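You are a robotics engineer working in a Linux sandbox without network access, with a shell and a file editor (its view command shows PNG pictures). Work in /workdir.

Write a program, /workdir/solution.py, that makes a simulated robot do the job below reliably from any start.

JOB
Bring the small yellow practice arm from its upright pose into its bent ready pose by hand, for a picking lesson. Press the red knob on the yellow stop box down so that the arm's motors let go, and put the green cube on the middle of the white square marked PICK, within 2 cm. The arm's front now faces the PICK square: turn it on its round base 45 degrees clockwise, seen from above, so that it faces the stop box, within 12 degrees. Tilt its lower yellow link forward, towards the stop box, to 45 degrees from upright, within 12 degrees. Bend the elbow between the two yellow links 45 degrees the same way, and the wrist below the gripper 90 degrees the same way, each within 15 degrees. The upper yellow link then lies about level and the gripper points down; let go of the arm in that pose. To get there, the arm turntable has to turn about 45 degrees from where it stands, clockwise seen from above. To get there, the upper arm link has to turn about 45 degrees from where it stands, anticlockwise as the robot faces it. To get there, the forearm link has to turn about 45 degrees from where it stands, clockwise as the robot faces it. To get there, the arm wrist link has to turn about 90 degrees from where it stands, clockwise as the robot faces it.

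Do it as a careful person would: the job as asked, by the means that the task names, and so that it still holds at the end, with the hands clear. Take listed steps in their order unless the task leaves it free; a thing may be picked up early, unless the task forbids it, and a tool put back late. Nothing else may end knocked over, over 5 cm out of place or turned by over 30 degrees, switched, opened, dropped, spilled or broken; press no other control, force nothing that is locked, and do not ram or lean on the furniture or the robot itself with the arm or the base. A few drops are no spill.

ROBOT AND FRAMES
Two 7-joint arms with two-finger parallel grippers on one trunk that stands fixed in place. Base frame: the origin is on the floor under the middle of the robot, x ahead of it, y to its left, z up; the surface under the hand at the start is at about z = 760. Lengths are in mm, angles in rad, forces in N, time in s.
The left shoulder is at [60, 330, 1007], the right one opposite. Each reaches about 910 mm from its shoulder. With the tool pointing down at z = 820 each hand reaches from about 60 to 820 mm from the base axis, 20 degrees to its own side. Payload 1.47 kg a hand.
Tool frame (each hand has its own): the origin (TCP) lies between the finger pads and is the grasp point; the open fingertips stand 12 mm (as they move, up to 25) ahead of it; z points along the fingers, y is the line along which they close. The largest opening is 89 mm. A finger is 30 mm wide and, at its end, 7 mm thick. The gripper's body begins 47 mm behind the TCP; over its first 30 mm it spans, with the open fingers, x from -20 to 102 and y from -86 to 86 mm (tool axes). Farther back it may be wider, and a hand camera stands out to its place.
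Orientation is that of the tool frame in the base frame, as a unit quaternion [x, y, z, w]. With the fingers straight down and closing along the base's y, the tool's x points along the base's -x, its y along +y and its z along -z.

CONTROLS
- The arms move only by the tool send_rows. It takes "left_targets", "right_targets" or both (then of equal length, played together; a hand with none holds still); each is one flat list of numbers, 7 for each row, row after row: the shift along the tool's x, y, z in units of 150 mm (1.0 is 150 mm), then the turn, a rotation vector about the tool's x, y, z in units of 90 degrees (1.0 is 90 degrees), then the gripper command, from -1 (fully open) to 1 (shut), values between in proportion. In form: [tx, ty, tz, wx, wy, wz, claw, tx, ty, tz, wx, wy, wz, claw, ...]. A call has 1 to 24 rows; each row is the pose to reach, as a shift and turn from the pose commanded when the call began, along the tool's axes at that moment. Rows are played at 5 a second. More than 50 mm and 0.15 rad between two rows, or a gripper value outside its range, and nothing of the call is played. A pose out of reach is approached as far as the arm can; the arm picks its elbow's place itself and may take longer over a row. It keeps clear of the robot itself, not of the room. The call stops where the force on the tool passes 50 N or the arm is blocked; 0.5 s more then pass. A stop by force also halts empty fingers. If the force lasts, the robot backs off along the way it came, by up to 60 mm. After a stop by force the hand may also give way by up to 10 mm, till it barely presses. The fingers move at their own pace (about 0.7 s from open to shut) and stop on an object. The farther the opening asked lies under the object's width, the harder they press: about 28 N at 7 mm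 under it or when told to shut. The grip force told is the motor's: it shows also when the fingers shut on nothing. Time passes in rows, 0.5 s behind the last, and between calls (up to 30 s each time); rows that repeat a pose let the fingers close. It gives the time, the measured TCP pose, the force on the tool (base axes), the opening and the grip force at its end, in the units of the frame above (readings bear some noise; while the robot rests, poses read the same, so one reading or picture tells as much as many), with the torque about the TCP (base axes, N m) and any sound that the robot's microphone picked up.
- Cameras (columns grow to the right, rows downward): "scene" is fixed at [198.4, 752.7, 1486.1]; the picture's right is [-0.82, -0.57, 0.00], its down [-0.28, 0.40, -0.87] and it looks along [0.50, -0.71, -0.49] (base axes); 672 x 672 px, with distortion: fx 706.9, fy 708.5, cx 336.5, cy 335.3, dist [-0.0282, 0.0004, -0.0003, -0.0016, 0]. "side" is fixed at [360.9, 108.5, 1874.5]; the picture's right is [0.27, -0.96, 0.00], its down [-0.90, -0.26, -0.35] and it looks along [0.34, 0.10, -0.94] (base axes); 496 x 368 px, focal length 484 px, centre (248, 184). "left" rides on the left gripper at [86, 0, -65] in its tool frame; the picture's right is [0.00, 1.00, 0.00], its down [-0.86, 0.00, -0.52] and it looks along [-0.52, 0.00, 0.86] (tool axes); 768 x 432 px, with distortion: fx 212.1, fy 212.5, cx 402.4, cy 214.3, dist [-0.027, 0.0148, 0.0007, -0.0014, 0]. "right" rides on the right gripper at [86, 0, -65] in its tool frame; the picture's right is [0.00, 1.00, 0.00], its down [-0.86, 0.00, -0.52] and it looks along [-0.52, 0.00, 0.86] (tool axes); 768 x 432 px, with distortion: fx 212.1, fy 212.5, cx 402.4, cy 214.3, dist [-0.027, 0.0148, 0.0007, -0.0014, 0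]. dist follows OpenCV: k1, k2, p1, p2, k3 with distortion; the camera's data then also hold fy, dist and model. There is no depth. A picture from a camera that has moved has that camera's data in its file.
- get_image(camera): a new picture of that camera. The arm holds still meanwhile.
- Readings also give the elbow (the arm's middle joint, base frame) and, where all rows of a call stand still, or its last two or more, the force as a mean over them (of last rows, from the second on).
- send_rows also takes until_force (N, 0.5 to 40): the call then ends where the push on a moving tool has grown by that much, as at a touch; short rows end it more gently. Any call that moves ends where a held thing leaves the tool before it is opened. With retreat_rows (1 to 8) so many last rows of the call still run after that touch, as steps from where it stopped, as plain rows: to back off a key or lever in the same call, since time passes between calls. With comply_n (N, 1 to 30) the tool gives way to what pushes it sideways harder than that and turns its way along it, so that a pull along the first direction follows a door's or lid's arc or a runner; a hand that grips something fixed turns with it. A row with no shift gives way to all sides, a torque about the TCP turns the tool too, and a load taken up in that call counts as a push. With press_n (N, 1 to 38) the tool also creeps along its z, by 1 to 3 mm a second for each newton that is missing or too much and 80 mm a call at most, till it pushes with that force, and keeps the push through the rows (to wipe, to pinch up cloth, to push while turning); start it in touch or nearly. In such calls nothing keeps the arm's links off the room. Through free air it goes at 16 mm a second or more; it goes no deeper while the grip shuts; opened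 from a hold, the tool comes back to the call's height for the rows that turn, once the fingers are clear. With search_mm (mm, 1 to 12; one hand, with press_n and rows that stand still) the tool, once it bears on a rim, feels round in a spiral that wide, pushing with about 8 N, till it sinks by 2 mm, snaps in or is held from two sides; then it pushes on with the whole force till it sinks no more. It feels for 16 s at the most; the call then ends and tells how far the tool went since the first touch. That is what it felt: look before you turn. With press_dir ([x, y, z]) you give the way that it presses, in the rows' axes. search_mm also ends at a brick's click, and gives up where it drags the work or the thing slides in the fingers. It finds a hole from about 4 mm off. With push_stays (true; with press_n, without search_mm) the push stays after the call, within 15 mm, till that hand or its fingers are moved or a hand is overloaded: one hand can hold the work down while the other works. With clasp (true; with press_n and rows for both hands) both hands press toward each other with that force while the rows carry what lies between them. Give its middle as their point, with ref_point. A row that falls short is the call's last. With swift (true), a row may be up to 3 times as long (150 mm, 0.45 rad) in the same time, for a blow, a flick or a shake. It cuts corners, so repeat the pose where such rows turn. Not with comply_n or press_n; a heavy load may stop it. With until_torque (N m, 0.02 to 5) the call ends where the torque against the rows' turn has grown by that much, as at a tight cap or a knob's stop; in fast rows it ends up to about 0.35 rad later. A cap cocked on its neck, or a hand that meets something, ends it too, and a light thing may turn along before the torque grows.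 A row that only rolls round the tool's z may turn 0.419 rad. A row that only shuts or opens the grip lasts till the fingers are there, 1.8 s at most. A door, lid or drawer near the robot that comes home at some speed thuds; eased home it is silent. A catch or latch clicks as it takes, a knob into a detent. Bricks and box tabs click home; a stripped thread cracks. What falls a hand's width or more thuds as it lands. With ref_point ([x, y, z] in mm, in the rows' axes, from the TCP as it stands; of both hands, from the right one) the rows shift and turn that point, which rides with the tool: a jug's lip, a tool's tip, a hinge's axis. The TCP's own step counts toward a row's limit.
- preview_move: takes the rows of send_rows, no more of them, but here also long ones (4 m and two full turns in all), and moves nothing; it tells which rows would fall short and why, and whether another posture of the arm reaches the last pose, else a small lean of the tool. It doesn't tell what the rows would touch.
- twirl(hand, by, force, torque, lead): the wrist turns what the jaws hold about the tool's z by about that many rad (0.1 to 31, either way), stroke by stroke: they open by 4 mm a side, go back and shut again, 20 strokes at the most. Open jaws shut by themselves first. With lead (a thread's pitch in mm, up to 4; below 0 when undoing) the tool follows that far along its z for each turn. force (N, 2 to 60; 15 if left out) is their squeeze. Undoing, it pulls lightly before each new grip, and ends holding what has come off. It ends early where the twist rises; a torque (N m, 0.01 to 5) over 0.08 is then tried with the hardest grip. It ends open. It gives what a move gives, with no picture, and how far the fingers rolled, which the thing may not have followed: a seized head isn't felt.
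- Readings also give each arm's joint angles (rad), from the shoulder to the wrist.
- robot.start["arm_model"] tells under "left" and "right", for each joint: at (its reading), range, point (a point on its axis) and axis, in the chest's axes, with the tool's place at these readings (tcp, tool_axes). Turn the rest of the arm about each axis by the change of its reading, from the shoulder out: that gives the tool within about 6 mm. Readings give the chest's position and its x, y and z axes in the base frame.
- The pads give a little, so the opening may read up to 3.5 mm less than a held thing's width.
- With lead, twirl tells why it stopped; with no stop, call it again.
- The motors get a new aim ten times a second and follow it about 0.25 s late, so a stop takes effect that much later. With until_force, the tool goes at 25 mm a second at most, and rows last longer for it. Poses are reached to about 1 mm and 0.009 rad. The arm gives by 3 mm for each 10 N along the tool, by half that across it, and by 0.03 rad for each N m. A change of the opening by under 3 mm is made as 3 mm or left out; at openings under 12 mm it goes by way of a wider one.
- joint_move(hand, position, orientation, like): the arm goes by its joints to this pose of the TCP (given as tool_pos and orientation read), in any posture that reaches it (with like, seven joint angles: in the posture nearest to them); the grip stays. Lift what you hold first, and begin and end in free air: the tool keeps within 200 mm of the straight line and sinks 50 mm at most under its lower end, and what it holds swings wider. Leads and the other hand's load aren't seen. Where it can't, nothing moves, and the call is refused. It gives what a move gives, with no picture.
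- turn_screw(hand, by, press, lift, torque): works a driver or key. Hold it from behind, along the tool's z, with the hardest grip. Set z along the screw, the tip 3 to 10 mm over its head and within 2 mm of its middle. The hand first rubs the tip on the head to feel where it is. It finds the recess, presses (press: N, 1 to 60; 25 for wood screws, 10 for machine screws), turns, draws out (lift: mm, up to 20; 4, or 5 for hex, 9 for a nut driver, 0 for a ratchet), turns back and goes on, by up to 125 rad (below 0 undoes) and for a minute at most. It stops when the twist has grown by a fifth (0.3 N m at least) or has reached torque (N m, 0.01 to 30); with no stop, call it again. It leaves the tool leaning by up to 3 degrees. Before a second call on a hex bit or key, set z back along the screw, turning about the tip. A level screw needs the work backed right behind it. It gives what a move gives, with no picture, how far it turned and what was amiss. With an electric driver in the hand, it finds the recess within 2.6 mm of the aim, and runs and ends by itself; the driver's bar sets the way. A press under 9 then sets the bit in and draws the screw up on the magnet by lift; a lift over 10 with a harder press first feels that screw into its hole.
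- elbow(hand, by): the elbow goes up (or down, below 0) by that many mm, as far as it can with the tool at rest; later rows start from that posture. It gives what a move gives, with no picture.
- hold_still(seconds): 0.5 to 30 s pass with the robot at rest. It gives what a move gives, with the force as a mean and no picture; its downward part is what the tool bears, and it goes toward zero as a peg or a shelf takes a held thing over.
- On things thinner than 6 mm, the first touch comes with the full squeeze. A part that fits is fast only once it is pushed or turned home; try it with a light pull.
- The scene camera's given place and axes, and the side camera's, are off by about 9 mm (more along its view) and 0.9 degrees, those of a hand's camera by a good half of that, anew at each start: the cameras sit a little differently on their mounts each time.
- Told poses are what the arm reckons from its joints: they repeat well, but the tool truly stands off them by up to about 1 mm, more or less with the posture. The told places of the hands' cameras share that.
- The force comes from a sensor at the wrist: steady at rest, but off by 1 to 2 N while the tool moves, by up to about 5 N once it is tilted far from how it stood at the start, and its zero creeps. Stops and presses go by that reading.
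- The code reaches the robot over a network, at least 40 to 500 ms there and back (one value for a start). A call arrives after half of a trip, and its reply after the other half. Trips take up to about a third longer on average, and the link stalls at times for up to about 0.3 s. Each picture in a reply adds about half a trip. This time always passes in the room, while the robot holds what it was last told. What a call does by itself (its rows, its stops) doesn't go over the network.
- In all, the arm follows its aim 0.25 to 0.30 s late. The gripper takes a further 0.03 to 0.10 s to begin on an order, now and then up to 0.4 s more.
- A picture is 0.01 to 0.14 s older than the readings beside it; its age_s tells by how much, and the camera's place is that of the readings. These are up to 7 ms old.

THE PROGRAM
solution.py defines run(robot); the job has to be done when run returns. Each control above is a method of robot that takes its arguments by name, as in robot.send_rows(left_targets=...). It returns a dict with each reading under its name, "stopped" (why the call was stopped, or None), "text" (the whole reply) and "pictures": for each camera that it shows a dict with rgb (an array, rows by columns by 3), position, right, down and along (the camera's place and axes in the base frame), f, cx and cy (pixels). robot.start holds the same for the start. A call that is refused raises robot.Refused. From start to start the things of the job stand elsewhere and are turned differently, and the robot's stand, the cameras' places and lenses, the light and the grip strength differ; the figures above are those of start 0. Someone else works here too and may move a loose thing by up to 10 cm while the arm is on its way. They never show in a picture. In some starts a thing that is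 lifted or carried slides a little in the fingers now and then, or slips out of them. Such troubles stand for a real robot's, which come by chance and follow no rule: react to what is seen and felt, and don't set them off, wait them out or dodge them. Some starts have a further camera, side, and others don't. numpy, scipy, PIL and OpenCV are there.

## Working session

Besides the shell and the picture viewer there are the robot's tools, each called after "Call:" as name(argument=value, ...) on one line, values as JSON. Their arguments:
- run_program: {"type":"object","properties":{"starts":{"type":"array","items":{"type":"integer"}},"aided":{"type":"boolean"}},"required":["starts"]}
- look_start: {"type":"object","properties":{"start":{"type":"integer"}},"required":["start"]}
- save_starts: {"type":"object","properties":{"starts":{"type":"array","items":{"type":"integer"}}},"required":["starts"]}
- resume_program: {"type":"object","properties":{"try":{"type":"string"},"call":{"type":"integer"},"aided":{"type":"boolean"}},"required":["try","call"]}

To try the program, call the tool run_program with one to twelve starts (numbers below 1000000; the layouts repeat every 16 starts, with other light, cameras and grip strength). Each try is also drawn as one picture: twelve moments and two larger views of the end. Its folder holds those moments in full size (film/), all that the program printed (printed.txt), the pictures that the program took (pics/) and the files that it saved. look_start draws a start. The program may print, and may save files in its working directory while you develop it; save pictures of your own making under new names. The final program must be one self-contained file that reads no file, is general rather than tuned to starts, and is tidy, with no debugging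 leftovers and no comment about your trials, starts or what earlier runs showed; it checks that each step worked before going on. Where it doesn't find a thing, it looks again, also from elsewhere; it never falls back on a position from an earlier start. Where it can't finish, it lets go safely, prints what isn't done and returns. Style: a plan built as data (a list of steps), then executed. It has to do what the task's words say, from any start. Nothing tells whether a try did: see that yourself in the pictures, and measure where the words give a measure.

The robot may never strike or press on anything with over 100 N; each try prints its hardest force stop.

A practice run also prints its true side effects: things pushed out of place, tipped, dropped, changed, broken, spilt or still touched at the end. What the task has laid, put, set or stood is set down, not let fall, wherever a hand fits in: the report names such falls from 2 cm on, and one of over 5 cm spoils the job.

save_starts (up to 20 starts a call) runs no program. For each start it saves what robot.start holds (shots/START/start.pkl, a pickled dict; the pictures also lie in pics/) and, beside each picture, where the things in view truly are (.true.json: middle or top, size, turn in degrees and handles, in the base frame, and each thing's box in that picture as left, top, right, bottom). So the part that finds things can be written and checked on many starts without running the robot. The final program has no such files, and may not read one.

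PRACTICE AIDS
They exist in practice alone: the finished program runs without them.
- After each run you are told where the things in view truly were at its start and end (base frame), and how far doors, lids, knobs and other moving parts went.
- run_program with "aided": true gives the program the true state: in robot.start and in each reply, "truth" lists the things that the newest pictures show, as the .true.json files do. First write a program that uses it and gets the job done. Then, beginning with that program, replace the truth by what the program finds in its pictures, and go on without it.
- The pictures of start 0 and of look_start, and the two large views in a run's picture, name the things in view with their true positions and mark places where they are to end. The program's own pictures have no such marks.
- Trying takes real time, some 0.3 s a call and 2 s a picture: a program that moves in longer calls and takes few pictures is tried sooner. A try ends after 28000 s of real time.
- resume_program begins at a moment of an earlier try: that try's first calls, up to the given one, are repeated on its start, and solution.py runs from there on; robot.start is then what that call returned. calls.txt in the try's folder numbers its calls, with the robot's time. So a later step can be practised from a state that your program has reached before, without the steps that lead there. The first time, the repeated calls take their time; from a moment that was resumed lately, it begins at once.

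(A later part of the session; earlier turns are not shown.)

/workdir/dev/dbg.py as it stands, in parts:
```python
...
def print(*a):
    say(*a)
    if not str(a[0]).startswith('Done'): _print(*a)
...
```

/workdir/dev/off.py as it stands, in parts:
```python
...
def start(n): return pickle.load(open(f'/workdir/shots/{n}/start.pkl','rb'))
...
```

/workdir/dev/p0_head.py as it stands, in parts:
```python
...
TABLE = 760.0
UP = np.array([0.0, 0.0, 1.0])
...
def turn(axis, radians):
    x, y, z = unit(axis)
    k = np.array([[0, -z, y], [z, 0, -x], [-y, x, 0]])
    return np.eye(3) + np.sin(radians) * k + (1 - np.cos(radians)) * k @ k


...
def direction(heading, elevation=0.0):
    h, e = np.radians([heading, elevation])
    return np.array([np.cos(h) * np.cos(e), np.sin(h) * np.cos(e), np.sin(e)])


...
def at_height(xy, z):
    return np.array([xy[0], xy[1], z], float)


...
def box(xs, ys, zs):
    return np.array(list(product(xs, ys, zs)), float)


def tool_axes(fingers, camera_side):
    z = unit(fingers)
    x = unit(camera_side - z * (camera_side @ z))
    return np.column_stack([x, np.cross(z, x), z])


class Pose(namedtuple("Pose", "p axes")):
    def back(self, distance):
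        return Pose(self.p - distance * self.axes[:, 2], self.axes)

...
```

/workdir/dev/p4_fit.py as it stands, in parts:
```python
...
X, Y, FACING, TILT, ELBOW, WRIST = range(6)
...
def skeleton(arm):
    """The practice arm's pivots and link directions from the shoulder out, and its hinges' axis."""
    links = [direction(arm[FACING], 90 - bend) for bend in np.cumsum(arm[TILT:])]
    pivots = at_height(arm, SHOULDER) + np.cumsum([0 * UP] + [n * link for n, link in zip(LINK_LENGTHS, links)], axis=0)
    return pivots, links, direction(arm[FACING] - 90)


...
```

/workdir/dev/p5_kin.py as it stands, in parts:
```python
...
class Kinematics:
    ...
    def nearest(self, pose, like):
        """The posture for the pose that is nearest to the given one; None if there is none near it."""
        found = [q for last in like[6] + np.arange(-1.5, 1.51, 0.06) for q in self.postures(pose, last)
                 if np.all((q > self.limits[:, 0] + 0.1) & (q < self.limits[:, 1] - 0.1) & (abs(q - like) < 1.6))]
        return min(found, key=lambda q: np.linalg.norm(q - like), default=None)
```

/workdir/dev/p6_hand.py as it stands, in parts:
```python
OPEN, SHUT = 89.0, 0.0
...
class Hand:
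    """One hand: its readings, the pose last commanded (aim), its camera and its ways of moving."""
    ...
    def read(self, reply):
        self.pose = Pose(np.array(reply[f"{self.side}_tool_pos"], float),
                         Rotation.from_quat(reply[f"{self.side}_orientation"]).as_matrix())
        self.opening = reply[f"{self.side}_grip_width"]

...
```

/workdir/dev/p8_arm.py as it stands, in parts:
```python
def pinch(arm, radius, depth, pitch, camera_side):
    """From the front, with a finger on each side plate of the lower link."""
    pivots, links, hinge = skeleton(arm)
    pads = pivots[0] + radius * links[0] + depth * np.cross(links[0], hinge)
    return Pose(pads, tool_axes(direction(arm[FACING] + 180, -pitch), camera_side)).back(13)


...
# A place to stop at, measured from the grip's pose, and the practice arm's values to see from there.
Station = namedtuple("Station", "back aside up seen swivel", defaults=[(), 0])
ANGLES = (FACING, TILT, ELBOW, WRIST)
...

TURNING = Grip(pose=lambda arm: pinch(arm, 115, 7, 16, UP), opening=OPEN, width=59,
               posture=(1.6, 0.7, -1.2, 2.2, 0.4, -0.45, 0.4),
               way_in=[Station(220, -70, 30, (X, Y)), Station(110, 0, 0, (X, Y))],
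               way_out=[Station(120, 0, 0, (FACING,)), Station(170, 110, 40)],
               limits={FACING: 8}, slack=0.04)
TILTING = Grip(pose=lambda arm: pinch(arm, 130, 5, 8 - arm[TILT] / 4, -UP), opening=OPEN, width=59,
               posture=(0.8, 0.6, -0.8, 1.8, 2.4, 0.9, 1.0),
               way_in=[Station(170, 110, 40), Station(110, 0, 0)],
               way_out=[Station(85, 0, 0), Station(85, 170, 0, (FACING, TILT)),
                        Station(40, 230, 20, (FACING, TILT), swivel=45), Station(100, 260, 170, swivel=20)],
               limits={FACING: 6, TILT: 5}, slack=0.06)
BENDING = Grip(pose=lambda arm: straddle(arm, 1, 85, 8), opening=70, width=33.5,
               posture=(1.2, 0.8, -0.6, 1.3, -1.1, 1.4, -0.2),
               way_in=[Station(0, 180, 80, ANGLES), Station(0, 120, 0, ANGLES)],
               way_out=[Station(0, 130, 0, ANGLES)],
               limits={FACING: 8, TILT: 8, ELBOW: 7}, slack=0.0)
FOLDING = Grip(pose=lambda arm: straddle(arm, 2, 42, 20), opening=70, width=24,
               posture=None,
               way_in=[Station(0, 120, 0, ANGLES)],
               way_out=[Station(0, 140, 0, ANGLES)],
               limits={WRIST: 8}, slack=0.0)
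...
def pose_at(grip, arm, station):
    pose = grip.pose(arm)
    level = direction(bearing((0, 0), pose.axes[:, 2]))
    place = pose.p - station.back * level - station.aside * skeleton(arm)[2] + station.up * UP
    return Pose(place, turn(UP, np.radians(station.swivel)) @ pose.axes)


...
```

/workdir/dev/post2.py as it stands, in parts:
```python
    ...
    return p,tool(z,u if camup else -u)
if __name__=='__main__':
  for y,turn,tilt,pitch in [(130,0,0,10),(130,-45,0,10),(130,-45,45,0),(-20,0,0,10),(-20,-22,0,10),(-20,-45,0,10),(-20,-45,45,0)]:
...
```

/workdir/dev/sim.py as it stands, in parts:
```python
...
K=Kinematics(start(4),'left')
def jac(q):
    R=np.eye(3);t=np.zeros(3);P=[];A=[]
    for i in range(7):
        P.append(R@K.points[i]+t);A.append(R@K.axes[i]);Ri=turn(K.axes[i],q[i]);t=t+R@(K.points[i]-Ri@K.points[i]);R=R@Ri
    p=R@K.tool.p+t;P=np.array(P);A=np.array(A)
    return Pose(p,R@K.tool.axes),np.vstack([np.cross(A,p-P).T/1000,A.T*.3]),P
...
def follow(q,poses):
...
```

```bash
cd /workdir/runs; ls 013*; cat 013*start0*/log.txt 2>/dev/null | cut -c1-220 || true
```

```text
013_start0:
calls.txt
film
film.png
log.pkl
log.txt
pics
printed.txt
solution.py

013_start1:
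calls.txt
film
film.png
log.pkl
log.txt
pics
printed.txt
solution.py

013_start5:
calls.txt
film
film.png
log.pkl
log.txt
pics
printed.txt
solution.py
Done: find the things on the bench.
  #1 joint 0 r t=5.2 p=443,-652,1117 F=0,0,0 w=88.8 q=-0.6,-0.2,-0.1,1.9,-0.0,1.1,0.0 e=53,-329,1305  
  #2 joint 0 l t=8.9 p=535,484,1116 F=0,0,0 w=88.8 q=-0.3,-0.2,-0.0,1.9,-0.0,1.1,0.0 e=53,329,1305  
  #3 send_ 6 l t=11.6 p=644,376,965 F=0,0,0 w=88.8 q=-0.2,0.4,0.1,1.5,-0.0,1.2,0.0 e=221,350,1257  
  #4 look left [0.0, 0.0, -0.0, -0.0, -0.0] [[606.0, -99.0, -82.0]]
    FIT knob_shape 1 [639.8 378.5] 799
  #5 send_ 1 l t=14.2 p=644,376,964 F=0,0,0 w=0.0 q=-0.2,0.4,0.1,1.5,-0.0,1.2,0.0 e=221,350,1257  
  #6 send_ 2 l t=15.3 p=640,379,904 F=0,0,0 w=0.0 q=-0.2,0.4,0.1,1.7,-0.0,1.1,0.0 e=228,352,1252  
  #7 send_ 5 l t=17.0 p=640,379,882 F=0,0,0 w=0.0 q=-0.2,0.5,0.1,1.7,-0.0,1.0,0.0 e=234,352,1247  
  #8 send_14 l t=19.4 p=640,378,874 F=0,0,0 w=0.0 q=-0.2,0.5,0.1,1.7,-0.0,1.0,0.0 e=236,353,1246 stopped in row 9 (left hand): the force on the tool changed by as much 
  #9 send_ 7 l t=21.5 p=640,378,874 F=-2,0,7 w=0.0 q=-0.2,0.5,0.1,1.7,-0.0,1.0,0.0 e=237,353,1246  
  #10 send_ 2 l t=22.6 p=640,378,874 F=-3,0,8 w=0.0 q=-0.2,0.5,0.1,1.7,-0.0,1.0,0.0 e=237,353,1245  
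  #11 send_ 2 l t=23.7 p=640,378,871 F=-1,0,3 w=0.0 q=-0.2,0.5,0.1,1.7,-0.0,1.0,0.0 e=238,353,1245  
  #12 send_ 2 l t=24.8 p=640,378,867 F=-0,0,1 w=0.0 q=-0.2,0.5,0.1,1.7,-0.0,1.0,0.0 e=238,353,1244  
  #13 send_ 2 l t=25.9 p=640,378,882 F=-0,0,0 w=0.0 q=-0.2,0.5,0.1,1.7,-0.0,1.0,0.0 e=234,352,1248  
  #14 send_ 1 l t=26.8 p=640,378,882 F=-0,0,0 w=0.0 q=-0.2,0.5,0.1,1.7,-0.0,1.0,0.0 e=234,352,1248  
  #15 send_14 l t=29.9 p=640,378,867 F=-0,0,1 w=0.0 q=-0.1,0.5,0.1,1.7,-0.0,1.0,0.0 e=238,353,1244 stopped in row 12 (left hand): the force on the tool changed by as muc 
  #16 send_ 3 l t=31.3 p=639,379,965 F=-0,0,0 w=0.0 q=-0.1,0.4,0.1,1.6,-0.0,1.2,0.0 e=217,349,1259  
  #17 send_ 1 l t=32.8 p=639,378,964 F=-0,-0,-0 w=88.8 q=-0.1,0.4,0.1,1.6,-0.0,1.2,0.0 e=217,349,1259  
Done: press the stop knob.
  #18 send_ 7 l t=34.9 p=619,141,916 F=0,0,0 w=88.8 q=0.1,0.2,0.2,2.0,-0.1,0.6,0.1 e=180,306,1278  
  #19 look left [7.0, 0.0, -0.0, -0.0, -0.0] [[606.0, -99.0, -82.0]]
    FIT sticker_shape 1 [669.5 128.2  -0.8] 2645
Done: measure the PICK square.
  #20 send_12 l t=38.4 p=536,484,1117 F=0,0,-0 w=88.8 q=-0.2,-0.2,-0.1,1.9,-0.0,1.1,0.0 e=55,332,1305  
  #21 send_15 r t=42.9 p=562,-124,917 F=-0,0,0 w=88.8 q=-0.1,0.1,0.5,2.2,-0.1,0.5,0.1 e=138,-312,1294  
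  #22 look right [7.0, 0.0, -0.0, -0.0, -0.0] [[606.0, -99.0, -82.0]]
    FIT cube_shape 1 [606.2 -97.2   7.5] 403
  #23 send_ 3 r t=44.8 p=602,-99,874 F=-0,0,0 w=88.8 q=0.1,0.3,0.3,2.0,-0.4,0.5,0.6 e=199,-297,1268  
  #24 look right [7.0, 0.0, -0.0, -0.0, -0.0] [[606.0, -99.0, -82.0]]
    FIT cube_shape 1 [606.5 -98.2  12. ] 465
  #25 send_ 1 r t=47.3 p=601,-98,874 F=0,0,0 w=46.0 q=0.1,0.3,0.3,2.0,-0.4,0.5,0.6 e=199,-297,1268  
  #26 send_ 1 r t=48.3 p=601,-100,840 F=-0,0,0 w=46.0 q=0.1,0.4,0.3,2.1,-0.5,0.4,0.6 e=218,-301,1258  
  #27 send_10 r t=51.0 p=601,-99,794 F=-0,0,0 w=46.0 q=0.1,0.5,0.3,2.1,-0.6,0.3,0.7 e=240,-292,1241  
  #28 send_ 1 r t=52.1 p=601,-99,794 F=-0,0,0 w=25.2 q=0.1,0.5,0.3,2.1,-0.6,0.3,0.7 e=240,-292,1241  
  #29 send_ 4 r t=53.7 p=601,-100,832 F=-0,0,0 w=25.2 q=0.1,0.4,0.3,2.1,-0.5,0.4,0.6 e=221,-300,1255  
  #30 send_13 r t=57.0 p=665,124,832 F=-0,0,-0 w=25.2 q=0.4,1.0,0.4,1.2,-0.5,0.8,0.2 e=301,-209,1133  
  #31 send_14 r t=60.6 p=666,124,794 F=0,0,1 w=25.2 q=0.4,1.0,0.4,1.2,-0.5,0.7,0.2 e=307,-205,1116 stopped in row 14 (right hand): the force on the tool changed by as mu 
  #32 send_ 1 r t=61.9 p=666,124,794 F=-0,0,0 w=54.0 q=0.4,1.0,0.4,1.2,-0.5,0.7,0.2 e=307,-205,1116  
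  #33 send_ 3 r t=63.2 p=665,124,874 F=-0,0,-0 w=54.0 q=0.4,0.9,0.4,1.1,-0.5,0.8,0.2 e=294,-211,1147  
  #34 send_ 1 r t=64.5 p=665,124,874 F=-0,0,0 w=88.8 q=0.4,0.9,0.4,1.1,-0.5,0.8,0.2 e=294,-211,1147  
  #35 send_ 2 r t=65.7 p=630,97,915 F=0,0,0 w=88.8 q=0.3,0.7,0.5,1.4,-0.4,0.8,0.2 e=266,-242,1203  
  #36 look right [7.0, 0.0, -0.0, -0.0, -0.0] [[669.0, 127.0, -53.0]]
    FIT cube_shape 1 [669.  128.6  36.8] 475
Done: put the green cube on PICK.
  #37 send_22 r t=71.9 p=443,-651,1115 F=-0,0,0 w=88.8 q=-0.5,-0.2,-0.1,1.9,-0.0,1.1,0.0 e=50,-332,1304  
  #38 joint 0 l t=75.2 p=658,194,1022 F=1,-0,0 w=88.8 q=1.5,1.0,-1.5,2.4,-0.1,-0.9,1.1 e=141,82,1150  
  #39 look left [7.0, 0.0, -0.0, -0.0, -0.0] [[669.0, 127.0, -53.0]]
    FIT arm_shape 1 [899.5 127.5 178.5   0.    0.    0. ] 2073
  #40 send_ 4 l t=77.3 p=770,129,991 F=0,0,0 w=88.8 q=1.2,1.2,-1.3,1.9,-0.0,-0.6,1.2 e=205,84,1093  
  #41 look left [7.0, 0.0, -0.0, -0.0, -0.0] [[669.0, 127.0, -53.0]]
    FIT arm_shape 2 [899.9 127.5 179.8   0.    0.    0. ] 7774
  #42 send_ 1 l t=79.1 p=769,128,991 F=0,0,0 w=88.8 q=1.2,1.2,-1.3,1.9,-0.0,-0.6,1.2 e=204,84,1093  
  #43 send_ 2 l t=80.2 p=815,127,1001 F=1,0,0 w=88.8 q=1.1,1.2,-1.3,1.7,-0.0,-0.5,1.2 e=238,107,1090  
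  #44 send_13 l t=83.5 p=880,128,992 F=1,0,0 w=88.8 q=0.8,1.3,-1.2,1.3,-0.0,-0.4,1.2 e=290,150,1063  
  #45 send_ 1 l t=85.3 p=880,130,992 F=-2,3,0 w=58.8 q=0.8,1.3,-1.2,1.3,-0.0,-0.4,1.2 e=290,150,1064  
  #46 send_20 l t=92.0 p=886,144,992 F=-1,3,-1 w=59.2 q=-0.5,1.7,1.6,1.1,-0.8,0.2,-0.9 e=344,416,985  
  #47 send_ 1 l t=93.0 p=887,144,992 F=-1,3,0 w=59.2 q=-0.5,1.7,1.7,1.1,-0.8,0.3,-0.9 e=344,415,983  
  #48 send_ 1 l t=93.8 p=887,144,992 F=3,1,0 w=58.8 q=-0.5,1.7,1.7,1.1,-0.8,0.3,-0.9 e=344,415,983  
  #49 send_ 1 l t=94.9 p=887,144,992 F=0,0,0 w=88.8 q=-0.5,1.7,1.7,1.1,-0.8,0.3,-0.9 e=344,415,983  
  #50 send_ 4 l t=96.6 p=840,195,1002 F=0,0,-0 w=88.8 q=-0.8,1.6,1.6,1.4,-0.8,0.2,-0.8 e=310,491,990  
  #51 send_ 2 l t=97.8 p=805,231,992 F=1,0,0 w=88.8 q=-0.9,1.7,1.6,1.6,-0.8,0.2,-0.8 e=278,531,984  
  #52 look left [7.0, -46.3, -0.5, -0.0, -0.0] [[669.0, 127.0, -53.0]]
    FIT arm_shape 1 [899.9 127.5 136.1   0.    0.    0. ] 4387
  #53 send_ 4 l t=99.7 p=687,181,1030 F=0,0,-0 w=88.8 q=-1.1,1.1,1.3,2.1,-0.8,-0.3,-0.4 e=230,542,1128  
Done: turn the practice arm to face the stop box.
  #54 joint 0 l t=104.3 p=689,178,1047 F=1,0,0 w=88.8 q=1.0,0.3,-1.0,2.1,2.2,1.0,0.9 e=161,261,1278  
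  #55 send_ 4 l t=105.8 p=808,216,1006 F=0,0,0 w=88.8 q=0.6,0.8,-0.9,1.6,2.3,1.2,1.1 e=274,233,1190  
  #56 send_ 1 l t=106.7 p=808,216,1006 F=0,0,0 w=88.8 q=0.6,0.8,-0.9,1.6,2.3,1.2,1.1 e=273,232,1191  
  #57 send_ 2 l t=107.8 p=841,185,1016 F=1,0,0 w=88.8 q=0.6,0.9,-0.8,1.4,2.3,1.1,1.2 e=288,228,1169  
  #58 send_13 l t=111.1 p=887,140,1006 F=0,0,0 w=88.8 q=0.5,1.1,-0.8,1.1,2.3,1.0,1.3 e=317,228,1117  
  #59 send_ 1 l t=112.9 p=888,142,1007 F=3,2,1 w=59.6 q=0.5,1.1,-0.8,1.1,2.3,1.0,1.3 e=318,229,1117  
  #60 send_20 l t=118.0 p=822,204,967 F=7,-1,7 w=58.8 q=0.5,0.9,-0.7,1.6,2.6,1.4,0.9 e=303,239,1153  
  #61 send_ 2 l t=119.2 p=818,207,962 F=6,-0,8 w=58.8 q=0.5,0.9,-0.7,1.6,2.6,1.4,0.9 e=305,242,1151  
  #62 send_ 1 l t=120.1 p=818,208,961 F=-2,1,1 w=58.8 q=0.5,0.9,-0.7,1.6,2.6,1.4,0.9 e=305,239,1149  
  #63 send_ 1 l t=121.4 p=818,207,962 F=1,0,0 w=88.8 q=0.5,0.9,-0.7,1.6,2.6,1.4,0.9 e=305,239,1149  
  #64 send_ 4 l t=122.9 p=768,255,954 F=1,1,1 w=88.8 q=0.5,0.8,-0.8,1.8,2.5,1.6,0.8 e=293,249,1174  
  #65 send_ 1 l t=123.9 p=758,264,958 F=1,0,0 w=88.8 q=0.5,0.8,-0.8,1.9,2.5,1.5,0.8 e=284,250,1186  
  #66 send_ 5 l t=125.8 p=640,142,959 F=1,0,0 w=88.8 q=0.9,0.4,-0.8,2.3,2.5,1.4,0.5 e=191,235,1257  
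  #67 look left [7.0, -43.4, 45.7, 0.1, 0.1] [[669.0, 127.0, -53.0]]
    FIT arm_shape 1 [899.9 127.5 125.6  37.1   0.    0. ] 7228
  #68 send_ 6 l t=128.1 p=559,174,1165 F=1,0,0 w=88.8 q=0.9,-0.4,-0.8,2.3,1.8,0.8,0.9 e=35,420,1290  
  #69 send_12 l t=131.2 p=795,274,975 F=0,0,1 w=88.8 q=0.3,1.0,-0.8,1.5,2.3,1.6,1.0 e=318,280,1147  
  #70 send_ 1 l t=132.1 p=794,275,975 F=0,0,0 w=88.8 q=0.3,0.9,-0.8,1.5,2.3,1.6,1.0 e=317,279,1148  
  #71 send_ 1 l t=133.0 p=806,259,973 F=0,1,0 w=88.8 q=0.4,1.0,-0.8,1.5,2.4,1.6,1.0 e=320,273,1140  
  #72 send_13 l t=134.6 p=814,248,974 F=0,0,-0 w=88.8 q=0.4,1.0,-0.8,1.4,2.4,1.6,1.0 e=322,272,1137 stopped in row 4 (left hand): the force on the tool changed by as much 
  #73 send_ 4 l t=136.1 p=773,305,973 F=1,0,0 w=88.8 q=0.3,0.9,-0.8,1.6,2.3,1.7,1.0 e=315,286,1155  
  #74 send_ 1 l t=137.1 p=773,268,967 F=1,0,0 w=88.8 q=0.4,0.8,-0.8,1.7,2.4,1.6,0.9 e=296,261,1174  
  #75 send_ 5 l t=138.8 p=646,155,967 F=0,0,0 w=88.8 q=0.8,0.4,-0.8,2.3,2.4,1.4,0.6 e=197,242,1256  
  #76 look left [7.0, -43.3, 45.7, 0.1, 0.1] [[669.0, 127.0, -53.0]]
    FIT arm_shape 2 [899.9 127.5 124.6  35.6   0.    0. ] 14377
  #77 send_ 6 l t=141.2 p=562,178,1168 F=0,0,0 w=88.8 q=0.9,-0.4,-0.8,2.3,1.7,0.8,0.9 e=37,418,1291  
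  #78 send_12 l t=145.1 p=799,274,979 F=1,0,0 w=88.8 q=0.3,1.0,-0.8,1.5,2.3,1.6,1.0 e=320,280,1142  
  #79 send_ 1 l t=146.8 p=799,274,978 F=0,0,0 w=88.8 q=0.3,1.0,-0.8,1.5,2.3,1.6,1.0 e=321,280,1142  
  #80 send_ 1 l t=147.8 p=810,258,977 F=1,0,0 w=88.8 q=0.3,1.0,-0.8,1.4,2.3,1.6,1.0 e=323,277,1137  
  #81 send_14 l t=149.4 p=817,250,975 F=0,0,-1 w=88.8 q=0.3,1.0,-0.8,1.4,2.3,1.6,1.0 e=325,277,1133 stopped in row 5 (left hand): the force on the tool changed by as much 
  #82 send_ 4 l t=150.9 p=776,306,977 F=1,0,0 w=88.8 q=0.3,0.9,-0.8,1.6,2.3,1.7,1.0 e=317,292,1153  
  #83 send_ 1 l t=151.8 p=777,308,973 F=0,0,0 w=88.8 q=0.3,0.9,-0.8,1.6,2.3,1.7,1.0 e=318,293,1150  
  #84 send_ 1 l t=153.6 p=776,270,967 F=1,0,0 w=88.8 q=0.4,0.9,-0.8,1.7,2.4,1.6,0.9 e=300,263,1170  
  #85 send_ 5 l t=156.1 p=648,158,968 F=1,0,0 w=88.8 q=0.8,0.5,-0.8,2.3,2.4,1.5,0.6 e=201,241,1253  
  #86 look left [7.0, -43.3, 45.7, 0.1, 0.1] [[669.0, 127.0, -53.0]]
    FIT arm_shape 3 [899.9 127.5 124.6  35.2   0.    0. ] 21428
  #87 send_ 6 l t=159.6 p=563,178,1168 F=0,0,0 w=88.8 q=0.9,-0.4,-0.8,2.3,1.8,0.8,0.9 e=38,416,1291  
Stopped: the link does not stay where it is led.
Not done: tilt the lower link; bend the elbow; bend the wrist; check the cube and the pose with the hands clear.
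  #88 send_ 1 l t=160.5 p=563,179,1166 F=1,1,0 w=88.8 q=0.9,-0.4,-0.8,2.3,1.7,0.8,0.9 e=38,416,1291  
  #89 send_15 l t=164.2 p=523,236,1165 F=0,0,0 w=88.8 q=0.8,-0.6,-0.8,2.4,1.5,0.8,1.0 e=-12,450,1270  
```

```bash
cd /workdir/dev; cat > t1.py <<'E'
from sim import *
for pitch in (16,18):
 for like in [(1.45,0.55,-1.0,2.25,0.5,-0.55,0.15),(1.5,0.6,-1.1,2.25,0.45,-0.5,0.3),(1.35,0.45,-.9,2.25,0.55,-0.6,0.0)]:
  g=TURNING._replace(pose=lambda arm:pinch(arm,115,7,pitch,UP));print(pitch,like)
  for y0 in (-22,30,80,130):
        A=lambda f=180:np.array([901,y0,f,0,0,0.])
        s=K.nearest(pose_at(g,A(),g.way_in[0]),np.array(like))
        q,o1=follow(s,[pose_at(g,A(),g.way_in[1]),g.pose(A()).back(65),g.pose(A())])
        if q is None: print('   ',y0,'in fail',s);continue
        q0=q;q,o=follow(q,[g.pose(A(f)) for f in np.linspace(180,133,20)[1:]])
        if q is None: print('   ',y0,'arc fail',s);continue
        q1=q;q,o2=follow(q,[g.pose(A(135)).back(70)]+[pose_at(g,A(135),st) for st in g.way_out])
        print('   ',y0,s.round(1),'in %.3f/%.2f arc sv %.3f step %.2f margin %.0f'%(o1[:,0].min(),o1[:,1].max(),o[:,0].min(),o[:,1].max(),o[:,2].min()),q0.round(1),q1.round(1),'out %.3f'%o2[:,0].min(),None if q is None else (q.round(1),jac(q)[2][3].round(0)))
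E
python3 t1.py
```

```text
16 (1.45, 0.55, -1.0, 2.25, 0.5, -0.55, 0.15)
    -22 [ 1.6  0.8 -1.1  2.1  0.7 -0.4  0.2] in 0.033/0.15 arc sv 0.029 step 0.20 margin 5 [ 0.8  1.5 -1.3  0.7  0.7  0.3  0.7] [ 0.1  1.3  0.8  0.6  0.4  0.3 -1.3] out 0.049 (array([-0.7,  1. ,  1.5,  2. ,  0.6, -0.4, -1.5]), array([ 290.,  447., 1155.]))
    30 [ 1.5  0.6 -1.   2.2  0.6 -0.5  0.2] in 0.055/0.09 arc sv 0.049 step 0.16 margin 18 [ 0.9  1.4 -1.1  0.9  0.7  0.   0.5] [-0.2  1.4  1.3  0.9 -0.5  0.2 -0.8] out 0.065 (array([-0.8,  0.8,  1.2,  2.1, -0.5, -0.3, -0.4]), array([ 255.,  460., 1190.]))
    80 [ 1.4  0.5 -1.   2.3  0.5 -0.6  0.2] in 0.062/0.08 arc sv 0.045 step 0.17 margin 25 [ 0.8  1.2 -0.9  1.1  0.5 -0.1  0.4] [-0.3  1.5  1.5  1.  -0.8  0.3 -0.7] out 0.058 (array([-1. ,  0.9,  1.2,  2.1, -0.9, -0.3, -0.2]), array([ 240.,  497., 1176.]))
    130 [ 1.2  0.4 -1.   2.4  0.3 -0.7  0.2] in 0.073/0.07 arc sv 0.030 step 0.24 margin 30 [ 0.7  1.1 -0.7  1.3  0.3 -0.2  0.4] [-0.5  1.6  1.6  1.  -0.9  0.4 -0.7] out 0.041 (array([-1.1,  1.1,  1.4,  2. , -1.2, -0.1, -0. ]), array([ 221.,  549., 1128.]))
16 (1.5, 0.6, -1.1, 2.25, 0.45, -0.5, 0.3)
    -22 [ 1.6  0.9 -1.2  2.1  0.6 -0.4  0.4] in 0.035/0.15 arc sv 0.034 step 0.18 margin 6 [ 0.8  1.5 -1.3  0.7  0.5  0.2  0.7] [ 0.   1.4  1.1  0.7 -0.1  0.2 -1. ] out 0.055 (array([-0.6,  0.8,  1.2,  2. , -0.1, -0.4, -0.8]), array([ 274.,  429., 1189.]))
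    30 [ 1.5  0.7 -1.1  2.2  0.5 -0.5  0.3] in 0.060/0.09 arc sv 0.050 step 0.16 margin 17 [ 0.8  1.3 -1.1  1.   0.5  0.   0.6] [-0.2  1.5  1.4  0.9 -0.7  0.3 -0.8] out 0.062 (array([-0.8,  0.8,  1.1,  2.1, -0.6, -0.4, -0.3]), array([ 255.,  453., 1195.]))
    80 [ 1.4  0.6 -1.1  2.3  0.4 -0.6  0.3] in 0.070/0.08 arc sv 0.038 step 0.20 margin 24 [ 0.8  1.2 -0.9  1.1  0.4 -0.1  0.5] [-0.3  1.6  1.5  1.  -0.9  0.3 -0.7] out 0.049 (array([-0.9,  0.9,  1.2,  2. , -1. , -0.3, -0. ]), array([ 240.,  493., 1178.]))
    130 [ 1.3  0.5 -1.1  2.4  0.2 -0.7  0.3] in 0.076/0.07 arc sv 0.026 step 0.27 margin 30 [ 0.7  1.1 -0.8  1.3  0.2 -0.2  0.5] [-0.5  1.6  1.6  1.  -0.9  0.4 -0.7] out 0.038 (array([-1.1,  1.1,  1.4,  2. , -1.2, -0.1,  0. ]), array([ 222.,  550., 1125.]))
16 (1.35, 0.45, -0.9, 2.25, 0.55, -0.6, 0.0)
    -22 [ 1.6  0.8 -1.   2.   0.9 -0.4  0. ] in 0.031/0.15 arc sv 0.023 step 0.21 margin 1 [ 0.8  1.5 -1.4  0.6  0.8  0.3  0.6] [ 0.3  1.2  0.   0.5  1.4  0.5 -1.5] out 0.043 (array([ 0.1,  0.3,  0.3,  1.8,  2.2,  0.4, -2.4]), array([ 196.,  298., 1270.]))
    30 [ 1.4  0.6 -0.9  2.2  0.7 -0.6  0. ] in 0.051/0.09 arc sv 0.038 step 0.20 margin 20 [ 0.9  1.4 -1.2  0.9  0.8  0.1  0.4] [-0.2  1.4  1.2  0.9 -0.3  0.2 -1. ] out 0.071 (array([-0.8,  0.9,  1.3,  2.1, -0.2, -0.3, -0.7]), array([ 256.,  469., 1182.]))
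    80 [ 1.3  0.5 -0.9  2.3  0.5 -0.6  0.1] in 0.057/0.08 arc sv 0.051 step 0.15 margin 26 [ 0.8  1.2 -0.9  1.1  0.6 -0.1  0.3] [-0.3  1.5  1.5  1.  -0.7  0.3 -0.8] out 0.066 (array([-1. ,  0.9,  1.3,  2.1, -0.8, -0.3, -0.2]), array([ 239.,  499., 1175.]))
    130 [ 1.2  0.4 -0.9  2.4  0.3 -0.7  0.1] in 0.068/0.07 arc sv 0.036 step 0.22 margin 30 [ 0.7  1.1 -0.7  1.3  0.4 -0.2  0.3] [-0.5  1.6  1.6  1.  -0.9  0.4 -0.7] out 0.045 (array([-1.1,  1.1,  1.4,  2. , -1.1, -0.1, -0.1]), array([ 221.,  547., 1132.]))
18 (1.45, 0.55, -1.0, 2.25, 0.5, -0.55, 0.15)
    -22 [ 1.6  0.8 -1.2  2.1  0.7 -0.3  0.2] in 0.030/0.16 arc sv 0.025 step 0.17 margin 3 [ 0.8  1.5 -1.3  0.6  0.6  0.3  0.7] [ 0.2  1.3  0.6  0.6  0.6  0.3 -1.2] out 0.044 (array([-0.7,  1. ,  1.6,  1.9,  0.9, -0.4, -1.8]), array([ 293.,  443., 1153.]))
    30 [ 1.5  0.6 -1.1  2.2  0.6 -0.5  0.2] in 0.058/0.09 arc sv 0.052 step 0.16 margin 18 [ 0.8  1.3 -1.1  0.9  0.6  0.1  0.5] [-0.2  1.4  1.2  0.9 -0.4  0.2 -0.9] out 0.068 (array([-0.8,  0.8,  1.3,  2.1, -0.3, -0.3, -0.6]), array([ 251.,  461., 1194.]))
    80 [ 1.4  0.5 -1.   2.3  0.5 -0.6  0.2] in 0.066/0.08 arc sv 0.055 step 0.14 margin 25 [ 0.8  1.2 -0.9  1.1  0.4 -0.1  0.4] [-0.3  1.5  1.4  1.  -0.7  0.3 -0.8] out 0.069 (array([-1. ,  0.9,  1.3,  2.1, -0.7, -0.2, -0.3]), array([ 235.,  498., 1179.]))
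    130 [ 1.3  0.4 -1.   2.4  0.3 -0.6  0.2] in 0.073/0.07 arc sv 0.041 step 0.19 margin 29 [ 0.7  1.1 -0.7  1.3  0.2 -0.2  0.5] [-0.4  1.5  1.5  1.  -0.8  0.4 -0.7] out 0.057 (array([-1.1,  1.1,  1.4,  2.1, -1. , -0.1, -0.2]), array([ 217.,  545., 1140.]))
18 (1.5, 0.6, -1.1, 2.25, 0.45, -0.5, 0.3)
    -22 [ 1.6  0.8 -1.2  2.1  0.6 -0.3  0.4] in 0.032/0.16 arc sv 0.029 step 0.17 margin 4 [ 0.8  1.4 -1.2  0.6  0.5  0.3  0.7] [ 0.1  1.3  0.9  0.6  0.1  0.3 -1. ] out 0.051 (array([-0.7,  0.8,  1.3,  2. ,  0.2, -0.4, -1. ]), array([ 272.,  428., 1192.]))
    30 [ 1.6  0.7 -1.2  2.2  0.5 -0.4  0.3] in 0.062/0.09 arc sv 0.054 step 0.14 margin 17 [ 0.8  1.3 -1.   1.   0.5  0.1  0.5] [-0.2  1.4  1.3  0.9 -0.5  0.3 -0.8] out 0.064 (array([-0.8,  0.8,  1.2,  2.1, -0.5, -0.3, -0.4]), array([ 251.,  456., 1197.]))
    80 [ 1.5  0.6 -1.1  2.3  0.3 -0.5  0.3] in 0.074/0.08 arc sv 0.048 step 0.16 margin 24 [ 0.8  1.2 -0.9  1.1  0.3 -0.1  0.5] [-0.3  1.5  1.4  0.9 -0.7  0.3 -0.7] out 0.064 (array([-1. ,  0.9,  1.3,  2.1, -0.8, -0.2, -0.2]), array([ 236.,  497., 1179.]))
    130 [ 1.3  0.4 -1.1  2.4  0.2 -0.6  0.3] in 0.078/0.07 arc sv 0.037 step 0.20 margin 29 [ 0.7  1.1 -0.7  1.3  0.1 -0.2  0.5] [-0.4  1.5  1.6  1.  -0.9  0.4 -0.7] out 0.053 (array([-1.1,  1.1,  1.4,  2. , -1.1, -0.1, -0.1]), array([ 218.,  546., 1137.]))
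18 (1.35, 0.45, -0.9, 2.25, 0.55, -0.6, 0.0)
    -22 [ 1.6  0.8 -1.1  2.1  0.8 -0.3  0.1] in 0.029/0.16 arc sv 0.020 step 0.18 margin 1 [ 0.8  1.5 -1.4  0.6  0.7  0.3  0.6] [ 0.3  1.3  0.1  0.5  1.1  0.4 -1.4] out 0.041 (array([-0.1,  0.4,  0.6,  1.8,  2.1,  0.3, -2.4]), array([ 205.,  314., 1266.]))
    30 [ 1.5  0.6 -1.   2.2  0.7 -0.5  0. ] in 0.054/0.09 arc sv 0.042 step 0.18 margin 19 [ 0.9  1.4 -1.1  0.9  0.7  0.1  0.4] [-0.1  1.3  1.1  0.9 -0.1  0.2 -1. ] out 0.070 (array([-0.8,  0.9,  1.4,  2.1,  0. , -0.3, -0.9]), array([ 253.,  467., 1188.]))
    80 [ 1.3  0.4 -0.9  2.3  0.6 -0.6  0. ] in 0.058/0.08 arc sv 0.056 step 0.14 margin 26 [ 0.8  1.2 -0.9  1.1  0.6 -0.1  0.3] [-0.3  1.4  1.3  1.  -0.5  0.3 -0.8] out 0.072 (array([-1. ,  0.9,  1.3,  2.1, -0.6, -0.2, -0.4]), array([ 234.,  499., 1179.]))
    130 [ 1.2  0.4 -0.9  2.4  0.4 -0.7  0.1] in 0.067/0.07 arc sv 0.049 step 0.16 margin 30 [ 0.7  1.1 -0.7  1.2  0.4 -0.2  0.3] [-0.4  1.5  1.5  1.  -0.8  0.4 -0.8] out 0.066 (array([-1.1,  1. ,  1.4,  2.1, -0.9, -0.1, -0.3]), array([ 216.,  542., 1146.]))
```

```bash
cd /workdir/dev; python3 - <<'E'
import re
s=open('p8_arm.py').read()
s=s.replace('''pinch(arm, 115, 7, 16, UP), opening=OPEN, width=59,
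               posture=(1.6, 0.7, -1.2, 2.2, 0.4, -0.45, 0.4),''','''pinch(arm, 115, 7, 17, UP), opening=OPEN, width=59,
               posture=(1.5, 0.6, -1.1, 2.25, 0.45, -0.5, 0.25),''')
s=s.replace('''               way_out=[Station(85, 0, 0), Station(85, 170, 0, (FACING, TILT)),
                        Station(40, 230, 20, (FACING, TILT), swivel=45), Station(100, 260, 170, swivel=20)],''','''               way_out=[Station(85, 0, 0), Station(85, 170, 0, (TILT,)), Station(100, 260, 170)],''')
s=s.replace('''"back aside up seen swivel", defaults=[(), 0])''','''"back aside up seen", defaults=[()])''')
s=s.replace('''    return Pose(place, turn(UP, np.radians(station.swivel)) @ pose.axes)''','''    return Pose(place, pose.axes)''')
open('p8_arm.py','w').write(s)
E
cat > t2.py <<'E'
from sim import *
def body(q):
    p,_,P=jac(q)
    B=np.vstack([box((-15,15),(-52,52),(12,-20)),box((-20,30),(-86,86),(-47,-77)),box((102,),(-25,25),(-47,-90)),box((-40,40),(-40,40),(-120,-180))])
    return np.vstack([p.p+B@p.axes.T]),P
def armpts(arm):
    piv,l,_=skeleton(arm);line=[at_height(arm,TABLE),*piv,piv[-1]+50*l[-1]]
    return np.vstack([np.linspace(a,b,12) for a,b in zip(line,line[1:])])
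def swing(q0,q1,arm,y0):
    A=armpts(arm);o=[]
    for t in np.linspace(0,1,41):
        B,P=body(q0+t*(q1-q0));e=P[3]
        rack=np.hypot(max(e[0]+60,0),max(y0+550-e[1],0))
        p=jac(q0+t*(q1-q0))[0].p;a,b=jac(q0)[0].p,jac(q1)[0].p;u=np.clip((p-a)@(b-a)/max((b-a)@(b-a),1),0,1)
        o.append((np.linalg.norm(B[:,None]-A,axis=2).min(),min(B[:,2].min(),P[3:,2].min()-45),rack,np.linalg.norm(p-a-u*(b-a)),min(a[2],b[2])-p[2]))
    o=np.array(o);return 'clear %.0f lowest %.0f rack %.0f dev %.0f sink %.0f'%(*o[:,:3].min(0),*o[:,3:].max(0))
def rep(name,q,poses):
    q1,o=follow(q,poses)
    print('   %-12s sv %.3f step %.2f reach %.0f lim %.2f'%(name,o[:,0].min(),o[:,1].max(),o[:,2].min(),o[:,3].min()),None if q1 is None else (q1.round(1),jac(q1)[2][3].round(0)))
    return q1
if __name__=='__main__':
  r=type('R',(),{})();r.start=start(4);H=Hand(r,'left')
  for y0 in (-22,30,80,130):
    print(y0);arm=np.array([901,y0,180,0,0,0.]);q=H.posture(H.rest_pose)
    for name,g,ch in (('turn',TURNING,(0,0,-45,0,0,0)),('tilt',TILTING,(0,0,0,45,0,0)),('bend',BENDING,(0,0,0,0,45,0)),('fold',FOLDING,(0,0,0,0,0,90))):
        ch=np.array(ch,float);way=[pose_at(g,arm,s) for s in g.way_in]
        if g.posture:
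            q1=K.nearest(way[0],np.array(g.posture));print('  ',name,'swing',swing(q,q1,arm,y0),q1.round(1));q=q1
        q=rep('in',q,way+[g.pose(arm).back(65),g.pose(arm)])
        q=rep('arc',q,[g.pose(arm+t*ch) for t in np.linspace(0,1.08,20)]);arm=arm+ch
        q=rep('out',q,[g.pose(arm).back(70)]+[pose_at(g,arm,s) for s in g.way_out])
    place = pose_at(FOLDING, arm, Station(0, 230, 70)).p
    q=rep('check',q,[Pose(place, tool_axes(direction(arm[FACING] - 90, -15), UP))])
E
python3 t2.py
```

```text
-22
   turn swing clear 209 lowest 891 rack 230 dev 164 sink 109 [ 1.6  0.8 -1.2  2.1  0.6 -0.3  0.3]
   in           sv 0.033 step 0.15 reach 5 lim 0.60 (array([ 0.8,  1.5, -1.3,  0.7,  0.6,  0.3,  0.7]), array([ 303.,  158., 1022.]))
   arc          sv 0.024 step 0.19 reach 3 lim 0.60 (array([ 0.1,  1.4,  1. ,  0.6,  0.1,  0.3, -1.1]), array([ 349.,  263., 1037.]))
   out          sv 0.050 step 0.22 reach 14 lim 0.77 (array([-0.7,  0.9,  1.3,  2. ,  0.2, -0.4, -1.1]), array([ 276.,  434., 1183.]))
   tilt swing clear 183 lowest 711 rack 349 dev 298 sink 283 [ 1.   0.4 -0.8  1.9  2.4  0.8  0.8]
   in           sv 0.037 step 0.15 reach 5 lim 0.68 (array([ 0.6,  1.3, -0.7,  0.7,  2.3,  0.6,  1.4]), array([ 326.,  205., 1058.]))
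   arc          sv 0.037 step 0.09 reach 5 lim 0.39 (array([ 0.6,  0.9, -0.6,  1.5,  2.7,  1.1,  0.8]), array([ 289.,  197., 1143.]))
   out          sv 0.089 step 0.05 reach 96 lim 0.21 (array([ 1.2,  0. , -0.6,  2.1,  2.8,  0.6,  0.3]), array([ 105.,  296., 1299.]))
   bend swing clear 162 lowest 918 rack 284 dev 208 sink 177 [ 1.2  0.9 -0.5  1.  -1.2  1.5 -0.6]
   in           sv 0.060 step 0.02 reach 25 lim 1.01 (array([ 0.9,  1. , -0.6,  1. , -1.2,  1.2, -0.4]), array([ 250.,  133., 1124.]))
   arc          sv 0.068 step 0.06 reach 32 lim 1.03 (array([ 1. ,  1. , -0.6,  1.2, -1.2,  1.1,  0.6]), array([ 236.,  120., 1122.]))
   out          sv 0.085 step 0.02 reach 56 lim 1.04 (array([ 1.2,  1. , -0.6,  1.3, -1.1,  1.4,  0.5]), array([ 186.,   92., 1134.]))
   in           sv 0.092 step 0.07 reach 70 lim 1.12 (array([ 1.2,  0.8, -0.7,  1.7, -1.4,  1.1,  0.7]), array([ 183.,  133., 1193.]))
   arc          sv 0.099 step 0.05 reach 89 lim 0.67 (array([ 1.1,  1. , -0.7,  1.5, -1.2,  1.1,  2.4]), array([ 207.,  104., 1133.]))
   out          sv 0.100 step 0.02 reach 91 lim 0.69 (array([ 1.3,  0.9, -0.7,  1.5, -1.1,  1.3,  2.2]), array([ 150.,   82., 1145.]))
   check        sv 0.096 step 0.03 reach 85 lim 0.83 (array([ 1.4,  0.7, -0.6,  1.4, -0.9,  1.4,  2. ]), array([ 124.,  110., 1197.]))
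30
   turn swing clear 210 lowest 916 rack 276 dev 134 sink 83 [ 1.5  0.7 -1.1  2.2  0.5 -0.5  0.3]
   in           sv 0.060 step 0.09 reach 25 lim 0.74 (array([ 0.8,  1.3, -1. ,  1. ,  0.5,  0. ,  0.5]), array([ 287.,  143., 1054.]))
   arc          sv 0.052 step 0.15 reach 15 lim 0.60 (array([-0.2,  1.5,  1.3,  0.8, -0.5,  0.3, -0.8]), array([ 357.,  333., 1029.]))
   out          sv 0.063 step 0.12 reach 24 lim 0.64 (array([-0.8,  0.8,  1.2,  2.1, -0.5, -0.3, -0.4]), array([ 253.,  457., 1195.]))
   tilt swing clear 181 lowest 731 rack 336 dev 283 sink 267 [ 0.9  0.3 -0.7  2.   2.3  0.8  0.8]
   in           sv 0.064 step 0.10 reach 19 lim 0.75 (array([ 0.5,  1.1, -0.7,  0.9,  2.3,  0.8,  1.3]), array([ 319.,  212., 1093.]))
   arc          sv 0.064 step 0.06 reach 19 lim 0.47 (array([ 0.6,  0.9, -0.6,  1.5,  2.6,  1.2,  0.8]), array([ 295.,  219., 1153.]))
   out          sv 0.092 step 0.05 reach 106 lim 0.35 (array([ 1. , -0.1, -0.5,  2.2,  2.7,  0.6,  0.3]), array([  92.,  327., 1303.]))
   bend swing clear 158 lowest 913 rack 295 dev 212 sink 183 [ 1.2  0.7 -0.5  1.3 -1.2  1.5 -0.4]
   in           sv 0.087 step 0.02 reach 58 lim 1.17 (array([ 0.9,  0.9, -0.6,  1.3, -1.3,  1.1, -0.3]), array([ 241.,  148., 1158.]))
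   arc          sv 0.087 step 0.06 reach 58 lim 1.14 (array([ 1. ,  0.9, -0.6,  1.4, -1.3,  1.1,  0.7]), array([ 234.,  136., 1150.]))
   out          sv 0.098 step 0.02 reach 82 lim 1.15 (array([ 1.2,  0.8, -0.6,  1.5, -1.2,  1.3,  0.6]), array([ 182.,  112., 1169.]))
   in           sv 0.107 step 0.06 reach 104 lim 1.25 (array([ 1.1,  0.7, -0.7,  1.8, -1.5,  1.1,  0.8]), array([ 186.,  155., 1212.]))
   arc          sv 0.108 step 0.05 reach 114 lim 0.56 (array([ 1.1,  0.9, -0.7,  1.6, -1.4,  1.1,  2.5]), array([ 214.,  126., 1160.]))
   out          sv 0.109 step 0.02 reach 117 lim 0.58 (array([ 1.3,  0.8, -0.6,  1.7, -1.2,  1.3,  2.4]), array([ 156.,  106., 1178.]))
   check        sv 0.111 step 0.03 reach 124 lim 0.73 (array([ 1.4,  0.6, -0.5,  1.7, -1.1,  1.4,  2.1]), array([ 124.,  145., 1231.]))
80
   turn swing clear 210 lowest 935 rack 321 dev 115 sink 64 [ 1.4  0.5 -1.1  2.3  0.4 -0.6  0.3]
   in           sv 0.069 step 0.08 reach 44 lim 0.86 (array([ 0.8,  1.2, -0.9,  1.1,  0.4, -0.1,  0.5]), array([ 288.,  155., 1087.]))
   arc          sv 0.045 step 0.18 reach 22 lim 0.53 (array([-0.3,  1.5,  1.5,  0.9, -0.8,  0.4, -0.8]), array([ 354.,  375., 1016.]))
   out          sv 0.059 step 0.10 reach 31 lim 0.55 (array([-1. ,  0.9,  1.2,  2.1, -0.9, -0.3, -0.1]), array([ 238.,  497., 1178.]))
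   tilt swing clear 179 lowest 687 rack 327 dev 338 sink 316 [ 1.   0.3 -1.   2.   2.2  1.   0.9]
   in           sv 0.079 step 0.08 reach 30 lim 0.69 (array([ 0.6,  1.1, -0.8,  1. ,  2.4,  0.9,  1.3]), array([ 317.,  215., 1104.]))
   arc          sv 0.079 step 0.05 reach 30 lim 0.46 (array([ 0.6,  0.9, -0.7,  1.6,  2.6,  1.3,  0.9]), array([ 299.,  220., 1147.]))
   out          sv 0.090 step 0.04 reach 113 lim 0.45 (array([ 1.2, -0.2, -0.7,  2.3,  2.6,  0.6,  0.4]), array([  83.,  363., 1302.]))
   bend swing clear 155 lowest 921 rack 303 dev 197 sink 175 [ 1.3  0.6 -0.7  1.5 -1.2  1.3 -0.4]
   in           sv 0.094 step 0.02 reach 80 lim 1.20 (array([ 1. ,  0.9, -0.8,  1.4, -1.3,  1. , -0.2]), array([ 228.,  147., 1171.]))
   arc          sv 0.094 step 0.06 reach 80 lim 1.13 (array([ 1. ,  0.9, -0.8,  1.5, -1.3,  0.9,  0.8]), array([ 223.,  130., 1155.]))
   out          sv 0.101 step 0.03 reach 105 lim 1.15 (array([ 1.3,  0.8, -0.8,  1.7, -1.2,  1.1,  0.7]), array([ 161.,  110., 1180.]))
   in           sv 0.111 step 0.05 reach 135 lim 1.12 (array([ 1.2,  0.7, -0.9,  1.9, -1.5,  0.9,  0.9]), array([ 175.,  145., 1210.]))
   arc          sv 0.107 step 0.05 reach 135 lim 0.50 (array([ 1.1,  0.9, -0.9,  1.7, -1.3,  0.9,  2.6]), array([ 203.,  117., 1158.]))
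   out          sv 0.108 step 0.03 reach 139 lim 0.52 (array([ 1.4,  0.8, -0.8,  1.9, -1.2,  1.1,  2.4]), array([ 135.,  103., 1185.]))
   check        sv 0.113 step 0.04 reach 163 lim 0.68 (array([ 1.5,  0.5, -0.8,  1.9, -1. ,  1.3,  2.1]), array([ 101.,  160., 1248.]))
130
   turn swing clear 212 lowest 947 rack 367 dev 106 sink 53 [ 1.3  0.5 -1.1  2.4  0.2 -0.7  0.3]
   in           sv 0.077 step 0.07 reach 60 lim 0.79 (array([ 0.7,  1.1, -0.8,  1.3,  0.2, -0.2,  0.5]), array([ 293.,  179., 1114.]))
   arc          sv 0.032 step 0.24 reach 27 lim 0.47 (array([-0.4,  1.6,  1.6,  1. , -0.9,  0.5, -0.8]), array([ 348.,  407., 1005.]))
   out          sv 0.045 step 0.09 reach 35 lim 0.48 (array([-1.1,  1.1,  1.4,  2. , -1.2, -0.1, -0.1]), array([ 220.,  549., 1130.]))
   tilt swing clear 175 lowest 645 rack 309 dev 384 sink 360 [ 0.8  0.3 -0.9  2.1  2.1  1.   0.9]
   in           sv 0.085 step 0.07 reach 36 lim 0.75 (array([ 0.5,  1.1, -0.8,  1.1,  2.3,  1. ,  1.3]), array([ 320.,  237., 1117.]))
   arc          sv 0.085 step 0.04 reach 36 lim 0.55 (array([ 0.4,  0.9, -0.7,  1.6,  2.5,  1.4,  0.9]), array([ 308.,  250., 1152.]))
   out          sv 0.095 step 0.04 reach 113 lim 0.56 (array([ 0.9, -0.3, -0.6,  2.3,  2.4,  0.7,  0.5]), array([  63.,  377., 1301.]))
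   bend swing clear 150 lowest 909 rack 327 dev 209 sink 190 [ 1.4  0.6 -0.9  1.7 -1.3  1.2 -0.3]
   in           sv 0.097 step 0.03 reach 98 lim 1.24 (array([ 1. ,  0.8, -0.9,  1.5, -1.3,  0.9, -0.2]), array([ 224.,  153., 1181.]))
   arc          sv 0.097 step 0.06 reach 98 lim 1.15 (array([ 1. ,  0.9, -0.9,  1.6, -1.4,  0.8,  0.9]), array([ 223.,  134., 1162.]))
   out          sv 0.102 step 0.03 reach 123 lim 1.16 (array([ 1.3,  0.8, -0.9,  1.8, -1.3,  1. ,  0.8]), array([ 154.,  117., 1193.]))
   in           sv 0.107 step 0.05 reach 163 lim 1.01 (array([ 1.2,  0.7, -1. ,  2. , -1.6,  0.8,  1. ]), array([ 177.,  148., 1211.]))
   arc          sv 0.106 step 0.05 reach 152 lim 0.41 (array([ 1.1,  0.9, -0.9,  1.8, -1.4,  0.8,  2.6]), array([ 208.,  127., 1166.]))
   out          sv 0.107 step 0.03 reach 157 lim 0.43 (array([ 1.4,  0.7, -0.9,  2. , -1.3,  1.1,  2.5]), array([ 134.,  115., 1199.]))
   check        sv 0.112 step 0.04 reach 196 lim 0.60 (array([ 1.6,  0.4, -0.9,  2. , -1.1,  1.2,  2.2]), array([  96.,  189., 1267.]))
```

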